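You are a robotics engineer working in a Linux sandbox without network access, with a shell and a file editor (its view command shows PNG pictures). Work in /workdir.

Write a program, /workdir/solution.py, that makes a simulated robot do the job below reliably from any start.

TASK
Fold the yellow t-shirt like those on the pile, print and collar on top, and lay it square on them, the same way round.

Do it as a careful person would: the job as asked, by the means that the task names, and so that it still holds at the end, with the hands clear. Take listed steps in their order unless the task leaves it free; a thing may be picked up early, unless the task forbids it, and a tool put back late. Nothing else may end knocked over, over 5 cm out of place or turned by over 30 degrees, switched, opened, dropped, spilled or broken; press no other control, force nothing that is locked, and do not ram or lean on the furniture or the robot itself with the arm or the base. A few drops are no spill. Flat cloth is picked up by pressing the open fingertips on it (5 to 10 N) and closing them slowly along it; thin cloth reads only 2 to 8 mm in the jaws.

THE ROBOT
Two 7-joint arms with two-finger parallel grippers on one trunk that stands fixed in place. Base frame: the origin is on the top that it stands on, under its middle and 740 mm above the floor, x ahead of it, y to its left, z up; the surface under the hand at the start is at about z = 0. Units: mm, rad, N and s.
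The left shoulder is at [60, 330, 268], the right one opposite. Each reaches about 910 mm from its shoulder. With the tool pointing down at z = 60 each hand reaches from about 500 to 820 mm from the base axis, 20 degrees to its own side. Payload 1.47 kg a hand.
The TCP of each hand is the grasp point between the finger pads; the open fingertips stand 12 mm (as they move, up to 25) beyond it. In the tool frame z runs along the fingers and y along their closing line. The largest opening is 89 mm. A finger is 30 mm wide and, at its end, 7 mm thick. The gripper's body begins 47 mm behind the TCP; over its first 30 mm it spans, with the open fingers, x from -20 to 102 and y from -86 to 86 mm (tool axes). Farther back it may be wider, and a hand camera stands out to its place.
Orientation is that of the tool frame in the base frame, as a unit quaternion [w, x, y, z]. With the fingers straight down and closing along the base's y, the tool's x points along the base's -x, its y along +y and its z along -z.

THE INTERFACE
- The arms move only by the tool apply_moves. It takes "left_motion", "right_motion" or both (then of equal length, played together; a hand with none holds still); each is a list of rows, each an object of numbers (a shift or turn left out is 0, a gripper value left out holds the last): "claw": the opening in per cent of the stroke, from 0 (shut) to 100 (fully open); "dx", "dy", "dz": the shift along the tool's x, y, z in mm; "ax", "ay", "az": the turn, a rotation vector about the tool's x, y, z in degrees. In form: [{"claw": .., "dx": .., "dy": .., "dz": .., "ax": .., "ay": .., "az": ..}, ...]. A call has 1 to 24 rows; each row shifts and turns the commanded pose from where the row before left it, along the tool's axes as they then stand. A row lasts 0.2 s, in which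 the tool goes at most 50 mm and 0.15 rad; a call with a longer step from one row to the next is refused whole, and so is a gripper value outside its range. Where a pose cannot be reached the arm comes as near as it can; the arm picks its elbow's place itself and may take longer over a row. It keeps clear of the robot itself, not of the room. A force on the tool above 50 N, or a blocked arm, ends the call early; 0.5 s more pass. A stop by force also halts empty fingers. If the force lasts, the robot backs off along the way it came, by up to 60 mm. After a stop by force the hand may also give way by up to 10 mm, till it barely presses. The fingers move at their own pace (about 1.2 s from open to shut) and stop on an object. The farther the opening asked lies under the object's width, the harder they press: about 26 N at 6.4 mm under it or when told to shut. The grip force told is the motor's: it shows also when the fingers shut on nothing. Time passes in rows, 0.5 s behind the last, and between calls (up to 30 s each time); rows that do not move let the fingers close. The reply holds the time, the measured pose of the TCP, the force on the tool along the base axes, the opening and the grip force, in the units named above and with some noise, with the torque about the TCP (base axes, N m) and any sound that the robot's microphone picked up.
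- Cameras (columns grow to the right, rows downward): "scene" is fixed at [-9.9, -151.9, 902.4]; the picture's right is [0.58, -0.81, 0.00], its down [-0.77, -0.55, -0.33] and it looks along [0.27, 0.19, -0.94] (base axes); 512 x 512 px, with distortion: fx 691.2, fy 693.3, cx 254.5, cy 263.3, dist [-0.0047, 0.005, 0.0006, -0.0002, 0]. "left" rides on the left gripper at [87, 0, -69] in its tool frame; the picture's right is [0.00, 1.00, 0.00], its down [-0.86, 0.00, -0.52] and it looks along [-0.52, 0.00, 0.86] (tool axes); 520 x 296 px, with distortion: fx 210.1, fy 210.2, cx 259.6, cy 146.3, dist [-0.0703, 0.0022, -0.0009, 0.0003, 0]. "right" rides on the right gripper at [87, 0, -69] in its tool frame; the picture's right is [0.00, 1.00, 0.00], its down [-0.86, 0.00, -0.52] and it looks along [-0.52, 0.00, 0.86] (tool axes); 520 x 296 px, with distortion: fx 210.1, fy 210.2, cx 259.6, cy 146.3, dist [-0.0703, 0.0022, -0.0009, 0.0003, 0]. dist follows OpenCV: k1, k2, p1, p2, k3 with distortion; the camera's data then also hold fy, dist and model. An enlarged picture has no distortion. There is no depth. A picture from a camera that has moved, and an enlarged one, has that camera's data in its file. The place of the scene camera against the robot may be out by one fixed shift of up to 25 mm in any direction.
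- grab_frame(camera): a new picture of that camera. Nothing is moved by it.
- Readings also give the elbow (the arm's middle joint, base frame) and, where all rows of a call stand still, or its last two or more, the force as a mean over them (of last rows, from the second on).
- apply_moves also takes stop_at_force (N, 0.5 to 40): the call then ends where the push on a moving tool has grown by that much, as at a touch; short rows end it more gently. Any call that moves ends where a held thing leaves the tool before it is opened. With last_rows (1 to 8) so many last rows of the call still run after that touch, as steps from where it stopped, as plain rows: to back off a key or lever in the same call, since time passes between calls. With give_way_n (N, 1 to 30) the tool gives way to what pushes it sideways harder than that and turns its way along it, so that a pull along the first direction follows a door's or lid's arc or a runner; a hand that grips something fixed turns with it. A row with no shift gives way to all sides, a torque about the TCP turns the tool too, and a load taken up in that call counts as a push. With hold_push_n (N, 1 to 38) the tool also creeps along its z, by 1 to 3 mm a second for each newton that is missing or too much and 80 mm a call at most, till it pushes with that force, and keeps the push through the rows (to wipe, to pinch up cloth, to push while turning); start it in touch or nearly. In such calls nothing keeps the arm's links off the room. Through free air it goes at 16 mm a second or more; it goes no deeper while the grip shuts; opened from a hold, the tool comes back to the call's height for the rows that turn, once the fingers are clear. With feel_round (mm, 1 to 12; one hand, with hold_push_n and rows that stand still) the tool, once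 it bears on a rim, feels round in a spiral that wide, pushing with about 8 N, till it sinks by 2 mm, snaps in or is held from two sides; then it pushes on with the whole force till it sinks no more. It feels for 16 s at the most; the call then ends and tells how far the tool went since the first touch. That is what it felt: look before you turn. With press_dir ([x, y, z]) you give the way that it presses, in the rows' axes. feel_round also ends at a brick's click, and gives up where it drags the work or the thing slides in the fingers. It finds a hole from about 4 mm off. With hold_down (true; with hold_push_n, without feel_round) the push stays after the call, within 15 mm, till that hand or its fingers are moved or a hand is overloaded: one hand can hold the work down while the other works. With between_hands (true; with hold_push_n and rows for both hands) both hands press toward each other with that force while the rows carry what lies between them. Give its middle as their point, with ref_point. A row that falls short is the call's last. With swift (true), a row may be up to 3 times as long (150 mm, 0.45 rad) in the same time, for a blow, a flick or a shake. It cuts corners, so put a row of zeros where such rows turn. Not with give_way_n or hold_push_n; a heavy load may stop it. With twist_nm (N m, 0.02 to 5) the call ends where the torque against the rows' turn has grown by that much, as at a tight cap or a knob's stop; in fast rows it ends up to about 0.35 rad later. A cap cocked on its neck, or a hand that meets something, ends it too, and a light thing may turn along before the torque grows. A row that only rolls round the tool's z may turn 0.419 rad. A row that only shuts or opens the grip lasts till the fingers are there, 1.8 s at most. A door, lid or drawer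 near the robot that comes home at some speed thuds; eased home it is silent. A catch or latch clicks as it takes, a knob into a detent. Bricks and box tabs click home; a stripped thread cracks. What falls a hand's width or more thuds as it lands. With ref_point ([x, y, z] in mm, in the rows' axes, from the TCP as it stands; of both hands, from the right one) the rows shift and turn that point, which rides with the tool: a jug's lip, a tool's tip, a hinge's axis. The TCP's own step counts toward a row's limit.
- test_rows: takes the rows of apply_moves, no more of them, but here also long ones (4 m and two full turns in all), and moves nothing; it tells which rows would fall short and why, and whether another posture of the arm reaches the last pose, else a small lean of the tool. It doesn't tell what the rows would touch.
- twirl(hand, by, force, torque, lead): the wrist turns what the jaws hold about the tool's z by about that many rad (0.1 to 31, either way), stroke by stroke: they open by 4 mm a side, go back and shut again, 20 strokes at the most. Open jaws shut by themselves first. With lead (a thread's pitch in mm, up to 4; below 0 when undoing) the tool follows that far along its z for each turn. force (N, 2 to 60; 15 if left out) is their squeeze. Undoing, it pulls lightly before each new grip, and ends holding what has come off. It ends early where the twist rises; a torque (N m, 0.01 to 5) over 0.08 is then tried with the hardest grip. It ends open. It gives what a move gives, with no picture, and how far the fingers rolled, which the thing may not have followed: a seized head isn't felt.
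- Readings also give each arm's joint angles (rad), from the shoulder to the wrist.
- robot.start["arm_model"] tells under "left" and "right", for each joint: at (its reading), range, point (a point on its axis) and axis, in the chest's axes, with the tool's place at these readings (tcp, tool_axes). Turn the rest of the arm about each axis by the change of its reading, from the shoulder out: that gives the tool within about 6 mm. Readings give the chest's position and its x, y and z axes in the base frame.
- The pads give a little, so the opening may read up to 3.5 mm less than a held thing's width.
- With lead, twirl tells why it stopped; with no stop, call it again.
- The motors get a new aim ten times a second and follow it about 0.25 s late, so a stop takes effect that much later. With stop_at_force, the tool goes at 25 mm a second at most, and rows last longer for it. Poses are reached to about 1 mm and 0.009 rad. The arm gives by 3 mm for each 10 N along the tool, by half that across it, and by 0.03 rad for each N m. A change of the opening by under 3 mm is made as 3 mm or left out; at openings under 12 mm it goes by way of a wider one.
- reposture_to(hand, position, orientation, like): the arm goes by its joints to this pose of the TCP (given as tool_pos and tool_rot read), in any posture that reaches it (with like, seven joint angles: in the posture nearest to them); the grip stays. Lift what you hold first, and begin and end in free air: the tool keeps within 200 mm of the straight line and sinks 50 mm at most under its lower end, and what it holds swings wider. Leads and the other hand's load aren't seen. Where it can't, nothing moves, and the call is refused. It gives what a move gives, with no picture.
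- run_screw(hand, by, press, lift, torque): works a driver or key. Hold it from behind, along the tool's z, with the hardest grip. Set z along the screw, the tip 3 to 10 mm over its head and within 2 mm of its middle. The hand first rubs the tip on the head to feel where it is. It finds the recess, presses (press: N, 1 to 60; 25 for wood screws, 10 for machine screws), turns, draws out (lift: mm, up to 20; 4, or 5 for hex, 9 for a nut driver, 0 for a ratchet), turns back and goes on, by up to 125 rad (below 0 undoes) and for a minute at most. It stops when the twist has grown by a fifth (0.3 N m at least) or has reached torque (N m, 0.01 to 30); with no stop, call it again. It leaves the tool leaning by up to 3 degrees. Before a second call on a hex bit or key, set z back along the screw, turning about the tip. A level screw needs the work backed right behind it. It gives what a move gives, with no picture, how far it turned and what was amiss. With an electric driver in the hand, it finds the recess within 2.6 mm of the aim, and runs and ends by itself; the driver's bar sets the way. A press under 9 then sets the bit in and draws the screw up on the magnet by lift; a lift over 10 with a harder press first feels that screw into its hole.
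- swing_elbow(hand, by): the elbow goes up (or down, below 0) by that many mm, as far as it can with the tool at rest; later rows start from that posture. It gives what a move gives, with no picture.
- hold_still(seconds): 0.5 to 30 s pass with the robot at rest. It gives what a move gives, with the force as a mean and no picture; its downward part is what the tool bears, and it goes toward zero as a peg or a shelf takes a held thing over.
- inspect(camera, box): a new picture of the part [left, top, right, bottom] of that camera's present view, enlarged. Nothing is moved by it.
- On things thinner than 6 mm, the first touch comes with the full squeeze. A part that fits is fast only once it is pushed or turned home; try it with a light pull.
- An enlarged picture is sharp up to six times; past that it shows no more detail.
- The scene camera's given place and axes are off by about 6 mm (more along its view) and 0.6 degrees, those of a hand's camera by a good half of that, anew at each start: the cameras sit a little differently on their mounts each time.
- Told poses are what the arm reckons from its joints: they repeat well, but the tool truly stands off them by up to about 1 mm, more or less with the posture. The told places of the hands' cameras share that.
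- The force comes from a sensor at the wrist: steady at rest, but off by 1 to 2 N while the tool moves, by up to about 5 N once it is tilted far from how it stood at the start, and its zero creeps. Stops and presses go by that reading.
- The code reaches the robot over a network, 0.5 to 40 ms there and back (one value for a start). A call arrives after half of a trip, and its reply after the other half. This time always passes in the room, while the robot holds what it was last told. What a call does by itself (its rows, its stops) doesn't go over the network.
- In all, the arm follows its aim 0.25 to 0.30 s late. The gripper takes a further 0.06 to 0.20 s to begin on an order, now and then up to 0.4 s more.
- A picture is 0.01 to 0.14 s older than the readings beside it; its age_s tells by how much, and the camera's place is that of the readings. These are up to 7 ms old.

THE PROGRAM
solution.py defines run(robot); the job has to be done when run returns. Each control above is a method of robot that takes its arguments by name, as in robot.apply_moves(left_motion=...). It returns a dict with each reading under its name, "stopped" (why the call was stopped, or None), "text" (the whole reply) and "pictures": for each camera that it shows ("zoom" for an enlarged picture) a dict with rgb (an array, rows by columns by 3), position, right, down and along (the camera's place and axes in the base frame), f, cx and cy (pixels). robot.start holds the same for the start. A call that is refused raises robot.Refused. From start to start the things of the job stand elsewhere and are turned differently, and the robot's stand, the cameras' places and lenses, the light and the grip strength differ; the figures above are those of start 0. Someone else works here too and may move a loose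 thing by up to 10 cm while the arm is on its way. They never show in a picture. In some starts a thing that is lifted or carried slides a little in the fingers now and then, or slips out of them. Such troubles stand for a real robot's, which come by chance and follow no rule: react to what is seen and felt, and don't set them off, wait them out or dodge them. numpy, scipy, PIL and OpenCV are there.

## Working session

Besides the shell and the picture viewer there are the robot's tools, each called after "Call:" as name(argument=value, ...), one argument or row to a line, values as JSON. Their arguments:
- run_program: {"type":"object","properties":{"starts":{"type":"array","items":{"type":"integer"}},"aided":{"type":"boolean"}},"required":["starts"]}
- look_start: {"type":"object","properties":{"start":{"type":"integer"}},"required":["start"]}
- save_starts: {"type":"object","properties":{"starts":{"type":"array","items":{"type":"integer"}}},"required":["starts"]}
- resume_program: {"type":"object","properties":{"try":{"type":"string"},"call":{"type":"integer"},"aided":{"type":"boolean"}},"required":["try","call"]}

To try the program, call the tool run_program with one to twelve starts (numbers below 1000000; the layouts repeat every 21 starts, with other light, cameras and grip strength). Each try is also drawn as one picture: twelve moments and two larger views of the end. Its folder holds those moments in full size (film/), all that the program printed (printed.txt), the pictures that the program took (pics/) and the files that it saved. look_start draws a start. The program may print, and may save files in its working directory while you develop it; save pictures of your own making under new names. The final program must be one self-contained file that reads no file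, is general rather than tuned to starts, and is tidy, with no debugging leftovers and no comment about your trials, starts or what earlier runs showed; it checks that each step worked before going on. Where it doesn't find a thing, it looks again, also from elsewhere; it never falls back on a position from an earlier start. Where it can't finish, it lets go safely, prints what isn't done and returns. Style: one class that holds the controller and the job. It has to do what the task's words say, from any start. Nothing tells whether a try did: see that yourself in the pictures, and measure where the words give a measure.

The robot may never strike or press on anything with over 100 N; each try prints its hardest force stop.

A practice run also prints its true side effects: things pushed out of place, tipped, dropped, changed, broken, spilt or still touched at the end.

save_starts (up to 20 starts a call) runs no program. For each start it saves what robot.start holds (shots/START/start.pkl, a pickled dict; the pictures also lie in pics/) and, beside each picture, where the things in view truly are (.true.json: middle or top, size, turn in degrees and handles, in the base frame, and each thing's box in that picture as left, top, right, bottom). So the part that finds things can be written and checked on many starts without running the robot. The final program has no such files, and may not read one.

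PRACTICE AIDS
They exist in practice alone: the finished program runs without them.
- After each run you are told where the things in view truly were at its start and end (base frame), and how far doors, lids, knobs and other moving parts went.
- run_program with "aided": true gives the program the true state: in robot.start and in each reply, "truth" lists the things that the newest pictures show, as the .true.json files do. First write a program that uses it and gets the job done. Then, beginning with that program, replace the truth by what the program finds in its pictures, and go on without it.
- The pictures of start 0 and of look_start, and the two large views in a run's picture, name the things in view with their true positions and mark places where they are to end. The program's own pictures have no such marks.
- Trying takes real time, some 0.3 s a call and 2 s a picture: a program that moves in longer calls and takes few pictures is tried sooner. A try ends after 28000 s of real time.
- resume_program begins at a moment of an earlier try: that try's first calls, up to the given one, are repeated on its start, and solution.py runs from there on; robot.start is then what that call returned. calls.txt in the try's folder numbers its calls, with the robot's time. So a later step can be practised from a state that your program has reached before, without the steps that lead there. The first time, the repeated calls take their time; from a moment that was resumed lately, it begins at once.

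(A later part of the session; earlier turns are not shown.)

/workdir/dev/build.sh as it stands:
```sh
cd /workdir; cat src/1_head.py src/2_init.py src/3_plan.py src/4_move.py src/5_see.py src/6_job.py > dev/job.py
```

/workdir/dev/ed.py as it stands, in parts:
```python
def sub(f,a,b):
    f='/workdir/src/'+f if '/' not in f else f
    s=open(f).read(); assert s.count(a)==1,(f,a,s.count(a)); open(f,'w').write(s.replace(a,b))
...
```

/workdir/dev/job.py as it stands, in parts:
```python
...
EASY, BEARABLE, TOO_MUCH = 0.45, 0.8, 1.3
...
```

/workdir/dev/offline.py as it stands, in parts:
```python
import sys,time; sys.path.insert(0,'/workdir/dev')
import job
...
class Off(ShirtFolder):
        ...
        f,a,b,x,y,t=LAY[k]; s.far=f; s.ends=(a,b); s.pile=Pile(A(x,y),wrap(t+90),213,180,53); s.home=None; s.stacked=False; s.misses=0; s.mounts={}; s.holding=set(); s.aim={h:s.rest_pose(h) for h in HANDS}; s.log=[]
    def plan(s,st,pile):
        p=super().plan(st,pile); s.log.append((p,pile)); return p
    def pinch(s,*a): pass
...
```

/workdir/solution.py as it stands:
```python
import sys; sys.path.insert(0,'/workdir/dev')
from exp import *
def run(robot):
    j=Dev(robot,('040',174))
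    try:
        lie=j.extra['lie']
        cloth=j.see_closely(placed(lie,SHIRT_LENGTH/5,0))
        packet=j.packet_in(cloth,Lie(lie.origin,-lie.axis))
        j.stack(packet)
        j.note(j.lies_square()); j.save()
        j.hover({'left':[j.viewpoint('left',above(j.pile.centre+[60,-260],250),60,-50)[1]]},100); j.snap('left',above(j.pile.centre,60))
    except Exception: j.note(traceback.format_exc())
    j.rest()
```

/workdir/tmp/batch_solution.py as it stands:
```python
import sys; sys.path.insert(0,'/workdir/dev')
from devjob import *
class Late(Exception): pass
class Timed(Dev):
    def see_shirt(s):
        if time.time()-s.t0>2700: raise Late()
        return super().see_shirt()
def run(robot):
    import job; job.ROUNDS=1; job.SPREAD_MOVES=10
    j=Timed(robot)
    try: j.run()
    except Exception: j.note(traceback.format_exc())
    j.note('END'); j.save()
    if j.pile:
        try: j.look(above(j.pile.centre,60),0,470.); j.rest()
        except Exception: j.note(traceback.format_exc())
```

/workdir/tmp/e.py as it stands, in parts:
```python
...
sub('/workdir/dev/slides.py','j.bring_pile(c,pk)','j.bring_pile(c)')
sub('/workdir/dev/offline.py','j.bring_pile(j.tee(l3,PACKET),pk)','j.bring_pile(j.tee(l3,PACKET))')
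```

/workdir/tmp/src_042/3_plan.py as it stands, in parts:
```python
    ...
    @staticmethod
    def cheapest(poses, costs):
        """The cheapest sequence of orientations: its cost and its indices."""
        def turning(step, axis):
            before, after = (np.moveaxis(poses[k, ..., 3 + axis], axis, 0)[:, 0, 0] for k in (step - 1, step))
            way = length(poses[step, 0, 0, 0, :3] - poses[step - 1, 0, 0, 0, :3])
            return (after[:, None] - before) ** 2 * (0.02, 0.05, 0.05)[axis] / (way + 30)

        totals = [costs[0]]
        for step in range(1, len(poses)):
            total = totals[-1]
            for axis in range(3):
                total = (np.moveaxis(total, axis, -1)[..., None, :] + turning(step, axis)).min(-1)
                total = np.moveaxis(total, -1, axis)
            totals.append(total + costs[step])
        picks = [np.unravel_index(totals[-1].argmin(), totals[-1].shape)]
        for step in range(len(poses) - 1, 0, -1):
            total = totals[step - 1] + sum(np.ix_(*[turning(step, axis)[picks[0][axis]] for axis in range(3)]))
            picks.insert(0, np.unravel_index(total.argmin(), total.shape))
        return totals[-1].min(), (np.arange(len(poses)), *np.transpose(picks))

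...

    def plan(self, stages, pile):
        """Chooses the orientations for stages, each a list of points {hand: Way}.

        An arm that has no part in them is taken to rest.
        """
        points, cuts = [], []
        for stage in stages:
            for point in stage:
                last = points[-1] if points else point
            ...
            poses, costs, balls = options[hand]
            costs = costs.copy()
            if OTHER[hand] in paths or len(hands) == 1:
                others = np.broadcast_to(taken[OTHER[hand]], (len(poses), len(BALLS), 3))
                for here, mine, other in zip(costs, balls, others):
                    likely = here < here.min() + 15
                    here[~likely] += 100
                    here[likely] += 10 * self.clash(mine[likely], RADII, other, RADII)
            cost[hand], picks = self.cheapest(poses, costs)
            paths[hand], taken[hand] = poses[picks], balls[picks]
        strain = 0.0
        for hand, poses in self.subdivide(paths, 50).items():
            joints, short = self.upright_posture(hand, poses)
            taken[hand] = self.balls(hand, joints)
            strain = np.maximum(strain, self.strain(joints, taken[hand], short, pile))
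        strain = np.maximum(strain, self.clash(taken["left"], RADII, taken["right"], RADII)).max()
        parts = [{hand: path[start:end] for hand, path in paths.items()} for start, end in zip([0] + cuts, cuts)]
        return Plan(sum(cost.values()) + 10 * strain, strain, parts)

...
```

View /workdir/tmp/a.png

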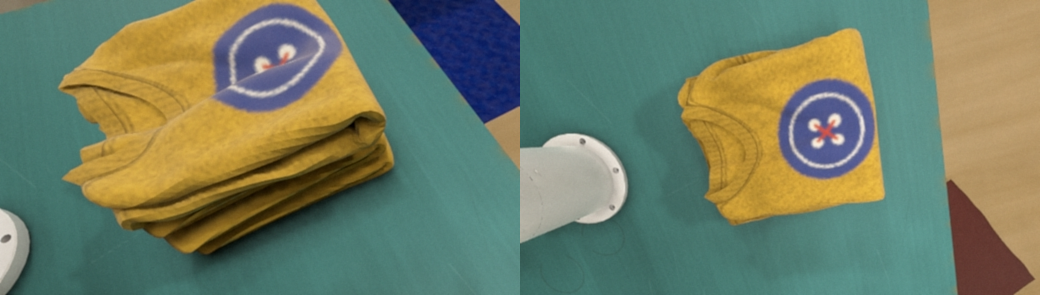

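```bash
cd /workdir; python - <<'EOF'
import sys; sys.path.insert(0,'/workdir/dev')
from ed import *
sub('3_plan.py','def cheapest(poses, costs):','def cheapest(poses, costs, stiffness):')
sub('3_plan.py','return (after[:, None] - before) ** 2 * (0.02','return stiffness * (after[:, None] - before) ** 2 * (0.02')
sub('3_plan.py','def plan(self, stages, pile):','def plan(self, stages, pile, stiffness=1.0):')
sub('3_plan.py','self.cheapest(poses, costs)','self.cheapest(poses, costs, stiffness)')
sub('3_plan.py','''        parts = [{hand: path[start:end]''','''        if strain > BEARABLE and stiffness < 5 and sum(cost.values()) < 120:
            return self.plan(stages, pile, 5.0)
        parts = [{hand: path[start:end]''')
sub('/workdir/dev/offline.py','''def plan(s,st,pile):
        p=super().plan(st,pile); s.log''','''def plan(s,st,pile,*a):
        p=super().plan(st,pile,*a); s.log''')
EOF
bash dev/build.sh; (python dev/offline.py 0 1 2 3 4 5 6 7 8 9 10 > tmp/s1.txt 2>&1 & python dev/offline.py 11 12 13 14 15 16 17 18 19 20 > tmp/s2.txt 2>&1; wait); cat tmp/s1.txt tmp/s2.txt | grep -v shove | sed -E 's/trail:[^ ]* //g' | cut -c1-230
```

```text
== 0 work [360.  -0.] spread:2/0.00 spread2:3/0.00 spread2:3/0.00 lay:7/0.00 lay:11/0.10 
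 relay:6/0.00 respread:3/0.00 fold:6/0.04 fold:5/0.01 halve:11/0.08,10/0.10 stack [ 265. -425.]:13/0.14,21/0.07 14s
== 1 aside [ 360. -410.] bring [310. 347.]:6/0.00 work [360.   -28.66] spread:2/0.00 spread2:2/0.00 spread2:3/0.04 lay:5/0.01 lay:9/0.04 
 relay:5/0.01 respread:2/0.00 fold:7/0.08 fold:5/0.03 halve:19/0.09,9/0.04 stack [310. 347.]:6/0.02,24/0.46 21s
== 2 work [360.   0.] spread:1/0.00 spread2:2/0.00 spread2:2/0.00 lay:7/0.00 lay:9/0.03 
 relay:6/0.02 respread:3/0.02 fold:5/0.01 fold:6/0.04 halve:16/0.09,11/0.02 stack [281. 555.]:44/0.51,19/0.05,24/0.01,38/0.09 19s
== 3 work [360.   -36.69] spread:1/0.00 spread2:2/0.00 spread2:3/0.02 lay:5/0.00 lay:10/0.01 
 relay:5/0.00 respread:3/0.00 fold:7/0.09 fold:5/0.02 halve:21/0.11,9/0.03 stack [318. 348.]:17/0.08,21/0.07 13s
== 4 work [360.   -44.34] spread:1/0.00 spread2:2/0.02 spread2:4/0.05 lay:5/0.00 lay:10/0.01 
 relay:4/0.00 respread:3/0.01 fold:8/0.13 fold:5/0.02 halve:23/0.17,9/0.01 stack [351. 310.]:10/0.05,17/0.06 14s
== 5 bring [365. 345.]:20/0.10,20/0.10 work [360.   -48.73] spread:1/0.00 spread2:2/0.00 spread2:4/0.07 lay:4/0.00 lay:10/0.02 
 relay:4/0.01 respread:3/0.01 fold:9/0.16 fold:5/0.02 halve:25/0.10,9/0.00 stack [365. 345.]:20/0.10,27/0.04 17s
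== 6 work [360.   0.] spread:1/0.00 spread2:2/0.00 spread2:2/0.00 lay:7/0.00 lay:9/0.03 
 relay:6/0.02 respread:3/0.02 fold:5/0.01 fold:6/0.04 halve:16/0.09,11/0.02 stack [375. 462.]:562/15.07,13/0.02,13/0.02,28/0.47 17s
== 7 work [360.   -33.34] spread:1/0.00 spread2:2/0.01 spread2:3/0.02 lay:5/0.00 lay:9/0.03 
 relay:5/0.00 respread:3/0.00 fold:7/0.11 fold:5/0.02 halve:21/0.09,9/0.03 stack [326. 321.]:11/0.03,17/0.01 14s
== 8 bring [ 362. -342.]:3/0.00 work [360.    49.72] spread:2/0.00 spread2:5/0.12 spread2:2/0.00 lay:5/0.00 lay:11/0.06 
 relay:4/0.00 respread:2/0.01 fold:5/0.02 fold:9/0.15 halve:13/0.03,12/0.48 stack [ 362. -342.]:3/0.00,19/0.13 17s
== 9 work [360.   0.] spread:1/0.00 spread2:2/0.00 spread2:2/0.00 lay:7/0.00 lay:9/0.03 
 relay:6/0.02 respread:3/0.02 fold:5/0.01 fold:6/0.04 halve:16/0.09,11/0.02 stack [328. 371.]:7788/114.21,11/0.01,11/0.01,20/0.12 14s
== 10 bring [323. 347.]:11/0.03 work [360.   -24.58] spread:2/0.00 spread2:2/0.02 spread2:3/0.03 lay:5/0.01 lay:9/0.03 
 relay:5/0.01 respread:3/0.00 fold:6/0.06 fold:5/0.03 halve:19/0.23,9/0.03 stack [323. 347.]:11/0.03,19/0.01 15s
== 11 work [360.   -26.59] spread:1/0.00 spread2:2/0.00 spread2:3/0.00 lay:5/0.00 lay:9/0.03 
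 relay:5/0.02 respread:3/0.00 fold:6/0.07 fold:5/0.03 halve:18/0.09,9/0.03 stack [364. 349.]:7/0.02,16/0.03 14s
== 12 work [360.  -0.] spread:2/0.00 spread2:3/0.00 spread2:3/0.00 lay:7/0.00 lay:11/0.10 
 relay:6/0.00 respread:3/0.00 fold:6/0.04 fold:5/0.01 halve:11/0.08,10/0.10 stack [ 287. -416.]:7/0.02,17/0.07 12s
== 13 work [330.   0.] spread:0/0.00 spread2:2/0.01 spread2:2/0.01 lay:6/0.01 lay:12/0.08 
 relay:5/0.01 respread:3/0.03 fold:7/0.06 fold:6/0.02 halve:16/0.07,11/0.27 stack [360. 360.]:1547/41.64,8/0.05,8/0.05,15/0.06 17s
== 14 work [345.   0.] spread:0/0.00 spread2:2/0.01 spread2:2/0.00 lay:6/0.00 lay:9/0.04 
 relay:5/0.00 respread:3/0.01 fold:6/0.04 fold:6/0.02 halve:21/0.47,10/0.02 stack [296. 491.]:16/0.08,23/0.06 13s
== 15 work [277.   0.] spread:0/0.00 spread2:2/0.01 spread2:2/0.01 lay:6/0.02 lay:17/0.17 
 relay:6/0.02 respread:5/0.00 fold:14/0.14 fold:6/0.02 halve:19/0.08,13/0.06 stack [290. 512.]:23/0.16,31/0.10 13s
== 16 work [360.   0.] spread:1/0.00 spread2:2/0.00 spread2:2/0.00 lay:7/0.00 lay:9/0.03 
 relay:6/0.02 respread:3/0.02 fold:5/0.01 fold:6/0.04 halve:16/0.09,11/0.02 stack [268. 455.]:20/0.13,49/0.39,49/0.39 15s
== 17 work [360.   0.] spread:1/0.00 spread2:2/0.00 spread2:2/0.00 lay:7/0.00 lay:9/0.03 
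 relay:6/0.02 respread:3/0.02 fold:5/0.01 fold:6/0.04 halve:16/0.09,11/0.02 stack [277. 402.]:16/0.11,22/0.04 11s
== 18 work [360.   0.] spread:1/0.00 spread2:2/0.00 spread2:3/0.00 lay:7/0.00 lay:9/0.03 
 relay:6/0.02 respread:3/0.02 fold:5/0.01 fold:6/0.04 halve:16/0.09,11/0.02 stack [328. 388.]:11/0.04,20/0.04 13s
== 19 bring [282. 340.]:17/0.09 work [277.   -26.03] spread:1/0.04 spread2:2/0.00 spread2:5/0.00 lay:7/0.02 lay:22/0.17,22/0.17 
 relay:8/0.02 respread:4/0.03 fold:24/0.43 fold:6/0.05 halve:23/0.14,12/0.13 stack [282. 340.]:17/0.09,24/0.09 16s
== 20 bring [341. 337.]:13/0.01,13/0.01,13/0.01 work [360.   -40.26] spread:1/0.00 spread2:2/0.00 spread2:3/0.03 lay:5/0.00 lay:9/0.01 
 relay:5/0.01 respread:3/0.03 fold:8/0.11 fold:5/0.02 halve:22/0.14,9/0.02 stack [341. 337.]:13/0.01,18/0.00 20s
```

```bash
cd /workdir; cp tmp/batch_solution.py solution.py; rm -rf tmp/src_046; cp -r src tmp/src_046
```

```text
(no output)
```

Call:
run_program(
  starts=[21,22,23,26,27,29,30,33,34,36,37,41],
  aided=true,
)

```text
start 21: the program ran to its end; ended at 306 s after 163 calls; force stops 0; side effects: none; picture: runs/046_start21/film.png
truly, at the start (base frame, mm): yellow t-shirt middle [197.0, -81.0, 26.0], its own corners (two of the hem, then the upper outer ends) [[213.0, -91.0, 1.0], [191.0, -28.0, 1.0], [176.0, 11.0, 5.0], [248.0, -166.0, 1.0]], the middle of its top edge [218.0, 32.0, 1.0], 24% lying open; folded yellow t-shirt middle [265.0, -425.0, 52.0], turned -96.0 degrees; folded yellow t-shirt middle [270.0, -424.0, 31.0], turned -95.0 degrees; folded yellow t-shirt middle [264.0, -432.0, 10.0], turned -97.0 degrees
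truly, at the end (base frame, mm): yellow t-shirt middle [341.0, 134.0, 15.0], its own corners (two of the hem, then the upper outer ends) [[317.0, 222.0, 15.0], [369.0, 232.0, 12.0], [376.0, 162.0, 8.0], [292.0, 156.0, 13.0]], the middle of its top edge [397.0, 200.0, 38.0], 27% lying open; folded yellow t-shirt middle [265.0, -425.0, 52.0], turned -96.0 degrees; folded yellow t-shirt middle [270.0, -424.0, 31.0], turned -95.0 degrees; folded yellow t-shirt middle [264.0, -432.0, 10.0], turned -97.0 degrees
Not done: the halved shirt is not neat

start 22: the program ran to its end; ended at 119 s after 82 calls; force stops 0; side effects: none; picture: runs/046_start22/film.png
truly, at the start (base frame, mm): yellow t-shirt middle [215.0, 195.0, 26.0], its own corners (two of the hem, then the upper outer ends) [[233.0, 189.0, 1.0], [197.0, 245.0, 1.0], [173.0, 281.0, 5.0], [284.0, 124.0, 1.0]], the middle of its top edge [210.0, 310.0, 1.0], 24% lying open; folded yellow t-shirt middle [204.0, -80.0, 52.0], turned -104.0 degrees; folded yellow t-shirt middle [210.0, -82.0, 31.0], turned -103.0 degrees; folded yellow t-shirt middle [203.0, -85.0, 10.0], turned -105.0 degrees
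truly, at the end (base frame, mm): yellow t-shirt middle [377.0, -411.0, 34.0], its own corners (two of the hem, then the upper outer ends) [[358.0, -439.0, 1.0], [360.0, -403.0, 1.0], [334.0, -386.0, 15.0], [422.0, -472.0, 1.0]], the middle of its top edge [344.0, -347.0, 7.0], 17% lying open
Not done: an arm has no free way

start 23: the program ran to its end; ended at 323 s after 175 calls; force stops 0; side effects: none; picture: runs/046_start23/film.png
truly, at the start (base frame, mm): yellow t-shirt middle [350.0, 244.0, 26.0], its own corners (two of the hem, then the upper outer ends) [[335.0, 256.0, 1.0], [348.0, 190.0, 1.0], [356.0, 149.0, 5.0], [312.0, 335.0, 1.0]], the middle of its top edge [311.0, 135.0, 1.0], 24% lying open; folded yellow t-shirt middle [221.0, 534.0, 52.0], turned 91.0 degrees; folded yellow t-shirt middle [213.0, 528.0, 31.0], turned 92.0 degrees; folded yellow t-shirt middle [221.0, 536.0, 10.0], turned 89.0 degrees
truly, at the end (base frame, mm): yellow t-shirt middle [321.0, -2.0, 11.0], its own corners (two of the hem, then the upper outer ends) [[434.0, -192.0, 20.0], [432.0, -175.0, 24.0], [267.0, 48.0, 29.0], [310.0, 120.0, 22.0]], the middle of its top edge [243.0, 172.0, 5.0], 42% lying open; folded yellow t-shirt middle [221.0, 534.0, 52.0], turned 91.0 degrees; folded yellow t-shirt middle [213.0, 528.0, 31.0], turned 92.0 degrees; folded yellow t-shirt middle [221.0, 536.0, 10.0], turned 89.0 degrees
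Not done: the sides did not fold evenly

start 26: the program ran to its end; ended at 428 s after 217 calls; force stops 0; side effects: kid pile was pushed out of place; picture: runs/046_start26/film.png
truly, at the start (base frame, mm): yellow t-shirt middle [321.0, -74.0, 26.0], its own corners (two of the hem, then the upper outer ends) [[305.0, -64.0, 1.0], [327.0, -127.0, 1.0], [342.0, -166.0, 5.0], [270.0, 11.0, 1.0]], the middle of its top edge [300.0, -187.0, 1.0], 24% lying open; folded yellow t-shirt middle [326.0, 253.0, 52.0], turned 120.0 degrees; folded yellow t-shirt middle [324.0, 251.0, 31.0], turned 121.0 degrees; folded yellow t-shirt middle [326.0, 259.0, 10.0], turned 119.0 degrees
truly, at the end (base frame, mm): yellow t-shirt middle [363.0, -67.0, 11.0], its own corners (two of the hem, then the upper outer ends) [[421.0, -279.0, 10.0], [424.0, -236.0, 39.0], [283.0, 51.0, 9.0], [368.0, -3.0, 31.0]], the middle of its top edge [318.0, 119.0, 2.0], 41% lying open; folded yellow t-shirt middle [291.0, 312.0, 52.0], turned 120.0 degrees; folded yellow t-shirt middle [289.0, 310.0, 31.0], turned 121.0 degrees; folded yellow t-shirt middle [291.0, 314.0, 10.0], turned 119.0 degrees

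start 27: the program ran to its end; ended at 374 s after 184 calls; force stops 0; side effects: none; picture: runs/046_start27/film.png
truly, at the start (base frame, mm): yellow t-shirt middle [358.0, 182.0, 26.0], its own corners (two of the hem, then the upper outer ends) [[341.0, 190.0, 1.0], [370.0, 130.0, 1.0], [388.0, 92.0, 5.0], [299.0, 261.0, 1.0]], the middle of its top edge [348.0, 67.0, 1.0], 24% lying open; folded yellow t-shirt middle [218.0, 549.0, 52.0], turned 61.0 degrees; folded yellow t-shirt middle [213.0, 543.0, 31.0], turned 62.0 degrees; folded yellow t-shirt middle [221.0, 546.0, 10.0], turned 59.0 degrees
truly, at the end (base frame, mm): yellow t-shirt middle [360.0, 8.0, 5.0], its own corners (two of the hem, then the upper outer ends) [[503.0, -211.0, 10.0], [233.0, -206.0, 10.0], [145.0, 126.0, 16.0], [571.0, 128.0, 7.0]], the middle of its top edge [363.0, 210.0, 2.0], 90% lying open; folded yellow t-shirt middle [218.0, 549.0, 52.0], turned 61.0 degrees; folded yellow t-shirt middle [213.0, 543.0, 31.0], turned 62.0 degrees; folded yellow t-shirt middle [221.0, 546.0, 10.0], turned 59.0 degrees
Not done: the shirt would not lie flat

start 29: the program ran to its end; ended at 394 s after 200 calls; force stops 0; side effects: none; picture: runs/046_start29/film.png
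truly, at the start (base frame, mm): yellow t-shirt middle [249.0, 135.0, 26.0], its own corners (two of the hem, then the upper outer ends) [[266.0, 127.0, 1.0], [234.0, 186.0, 1.0], [213.0, 223.0, 5.0], [313.0, 59.0, 1.0]], the middle of its top edge [252.0, 250.0, 1.0], 24% lying open; folded yellow t-shirt middle [259.0, -148.0, 52.0], turned -62.0 degrees; folded yellow t-shirt middle [261.0, -146.0, 31.0], turned -61.0 degrees; folded yellow t-shirt middle [259.0, -154.0, 10.0], turned -64.0 degrees
truly, at the end (base frame, mm): yellow t-shirt middle [360.0, 149.0, 15.0], its own corners (two of the hem, then the upper outer ends) [[331.0, 259.0, 18.0], [383.0, 258.0, 21.0], [423.0, 140.0, 8.0], [281.0, 101.0, 9.0]], the middle of its top edge [365.0, 248.0, 18.0], 26% lying open; folded yellow t-shirt middle [256.0, -150.0, 52.0], turned -62.0 degrees; folded yellow t-shirt middle [258.0, -149.0, 31.0], turned -62.0 degrees; folded yellow t-shirt middle [256.0, -150.0, 10.0], turned -62.0 degrees
Not done: an arm has no room

start 30: the program ran to its end; ended at 427 s after 219 calls; force stops 0; side effects: none; picture: runs/046_start30/film.png
truly, at the start (base frame, mm): yellow t-shirt middle [291.0, 351.0, 26.0], its own corners (two of the hem, then the upper outer ends) [[277.0, 363.0, 1.0], [288.0, 297.0, 1.0], [295.0, 256.0, 5.0], [256.0, 443.0, 1.0]], the middle of its top edge [249.0, 243.0, 1.0], 24% lying open; folded yellow t-shirt middle [290.0, 692.0, 52.0], turned 75.0 degrees; folded yellow t-shirt middle [285.0, 693.0, 31.0], turned 76.0 degrees; folded yellow t-shirt middle [292.0, 696.0, 10.0], turned 73.0 degrees
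truly, at the end (base frame, mm): yellow t-shirt middle [281.0, 692.0, 76.0], its own corners (two of the hem, then the upper outer ends) [[168.0, 700.0, 72.0], [214.0, 755.0, 70.0], [294.0, 733.0, 71.0], [246.0, 634.0, 71.0]], the middle of its top edge [194.0, 728.0, 64.0], 26% lying open; folded yellow t-shirt middle [290.0, 696.0, 52.0], turned 65.0 degrees
The shirt lies folded on the pile.

start 33: the program ran to its end; ended at 385 s after 190 calls; force stops 0; side effects: none; picture: runs/046_start33/film.png
truly, at the start (base frame, mm): yellow t-shirt middle [209.0, -3.0, 26.0], its own corners (two of the hem, then the upper outer ends) [[227.0, -7.0, 1.0], [185.0, 45.0, 1.0], [158.0, 77.0, 5.0], [285.0, -66.0, 1.0]], the middle of its top edge [191.0, 111.0, 1.0], 24% lying open; folded yellow t-shirt middle [287.0, -416.0, 52.0], turned -79.0 degrees; folded yellow t-shirt middle [293.0, -405.0, 31.0], turned -78.0 degrees; folded yellow t-shirt middle [289.0, -412.0, 10.0], turned -81.0 degrees
truly, at the end (base frame, mm): yellow t-shirt middle [374.0, -4.0, 8.0], its own corners (two of the hem, then the upper outer ends) [[334.0, 219.0, 6.0], [379.0, 212.0, 12.0], [379.0, -114.0, 19.0], [398.0, -113.0, 24.0]], the middle of its top edge [380.0, -202.0, 2.0], 51% lying open; folded yellow t-shirt middle [287.0, -416.0, 52.0], turned -79.0 degrees; folded yellow t-shirt middle [293.0, -405.0, 31.0], turned -78.0 degrees; folded yellow t-shirt middle [289.0, -412.0, 10.0], turned -81.0 degrees

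start 34: the program ran to its end; ended at 233 s after 135 calls; force stops 0; side effects: none; picture: runs/046_start34/film.png
truly, at the start (base frame, mm): yellow t-shirt middle [267.0, 328.0, 26.0], its own corners (two of the hem, then the upper outer ends) [[250.0, 338.0, 1.0], [273.0, 275.0, 1.0], [289.0, 236.0, 5.0], [215.0, 412.0, 1.0]], the middle of its top edge [246.0, 215.0, 1.0], 23% lying open; folded yellow t-shirt middle [213.0, 640.0, 52.0], turned 83.0 degrees; folded yellow t-shirt middle [208.0, 640.0, 31.0], turned 84.0 degrees; folded yellow t-shirt middle [214.0, 648.0, 10.0], turned 81.0 degrees
truly, at the end (base frame, mm): yellow t-shirt middle [311.0, -95.0, 18.0], its own corners (two of the hem, then the upper outer ends) [[348.0, -212.0, 16.0], [299.0, -211.0, 19.0], [355.0, -130.0, 9.0], [288.0, -39.0, 61.0]], the middle of its top edge [242.0, -142.0, 35.0], 30% lying open; folded yellow t-shirt middle [213.0, 640.0, 52.0], turned 83.0 degrees; folded yellow t-shirt middle [208.0, 640.0, 31.0], turned 84.0 degrees
Not done: the halved shirt is not neat

start 36: the program ran to its end; ended at 319 s after 178 calls; force stops 0; side effects: none; picture: runs/046_start36/film.png
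truly, at the start (base frame, mm): yellow t-shirt middle [233.0, 148.0, 26.0], its own corners (two of the hem, then the upper outer ends) [[214.0, 147.0, 1.0], [268.0, 108.0, 1.0], [303.0, 84.0, 5.0], [143.0, 188.0, 1.0]], the middle of its top edge [280.0, 43.0, 1.0], 24% lying open; folded yellow t-shirt middle [291.0, 512.0, 52.0], turned 81.0 degrees; folded yellow t-shirt middle [285.0, 514.0, 31.0], turned 82.0 degrees; folded yellow t-shirt middle [292.0, 520.0, 10.0], turned 79.0 degrees
truly, at the end (base frame, mm): yellow t-shirt middle [261.0, 4.0, 12.0], its own corners (two of the hem, then the upper outer ends) [[365.0, -186.0, 21.0], [330.0, -192.0, 19.0], [205.0, 80.0, 9.0], [226.0, 115.0, 34.0]], the middle of its top edge [194.0, 181.0, 5.0], 41% lying open; folded yellow t-shirt middle [291.0, 512.0, 52.0], turned 81.0 degrees; folded yellow t-shirt middle [285.0, 514.0, 31.0], turned 82.0 degrees
Not done: the sides did not fold evenly

start 37: the program ran to its end; ended at 330 s after 174 calls; force stops 0; side effects: none; picture: runs/046_start37/film.png
truly, at the start (base frame, mm): yellow t-shirt middle [247.0, -3.0, 26.0], its own corners (two of the hem, then the upper outer ends) [[230.0, 6.0, 1.0], [257.0, -56.0, 1.0], [275.0, -94.0, 5.0], [189.0, 77.0, 1.0]], the middle of its top edge [234.0, -117.0, 1.0], 24% lying open; folded yellow t-shirt middle [268.0, 455.0, 52.0], turned 80.0 degrees; folded yellow t-shirt middle [263.0, 458.0, 31.0], turned 81.0 degrees
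truly, at the end (base frame, mm): yellow t-shirt middle [361.0, 20.0, 8.0], its own corners (two of the hem, then the upper outer ends) [[404.0, -204.0, 15.0], [308.0, -198.0, 18.0], [324.0, 152.0, 5.0], [381.0, 110.0, 23.0]], the middle of its top edge [355.0, 212.0, 2.0], 51% lying open; folded yellow t-shirt middle [268.0, 455.0, 52.0], turned 80.0 degrees; folded yellow t-shirt middle [263.0, 458.0, 31.0], turned 81.0 degrees
Not done: an arm has no room

start 41: the program ran to its end; ended at 392 s after 193 calls; force stops 0; side effects: kid pile was pushed out of place; picture: runs/046_start41/film.png
truly, at the start (base frame, mm): yellow t-shirt middle [331.0, -228.0, 26.0], its own corners (two of the hem, then the upper outer ends) [[314.0, -220.0, 1.0], [346.0, -279.0, 1.0], [366.0, -316.0, 5.0], [268.0, -152.0, 1.0]], the middle of its top edge [327.0, -343.0, 1.0], 24% lying open; folded yellow t-shirt middle [263.0, 88.0, 52.0], turned 105.0 degrees; folded yellow t-shirt middle [258.0, 80.0, 31.0], turned 106.0 degrees; folded yellow t-shirt middle [262.0, 85.0, 10.0], turned 104.0 degrees
truly, at the end (base frame, mm): yellow t-shirt middle [305.0, 93.0, 6.0], its own corners (two of the hem, then the upper outer ends) [[511.0, -62.0, 13.0], [523.0, 237.0, 6.0], [194.0, 337.0, 7.0], [191.0, -147.0, 10.0]], the middle of its top edge [157.0, 97.0, 2.0], 83% lying open; folded yellow t-shirt middle [387.0, -335.0, 52.0], turned 107.0 degrees; folded yellow t-shirt middle [381.0, -340.0, 31.0], turned 108.0 degrees; folded yellow t-shirt middle [384.0, -343.0, 10.0], turned 107.0 degrees
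```

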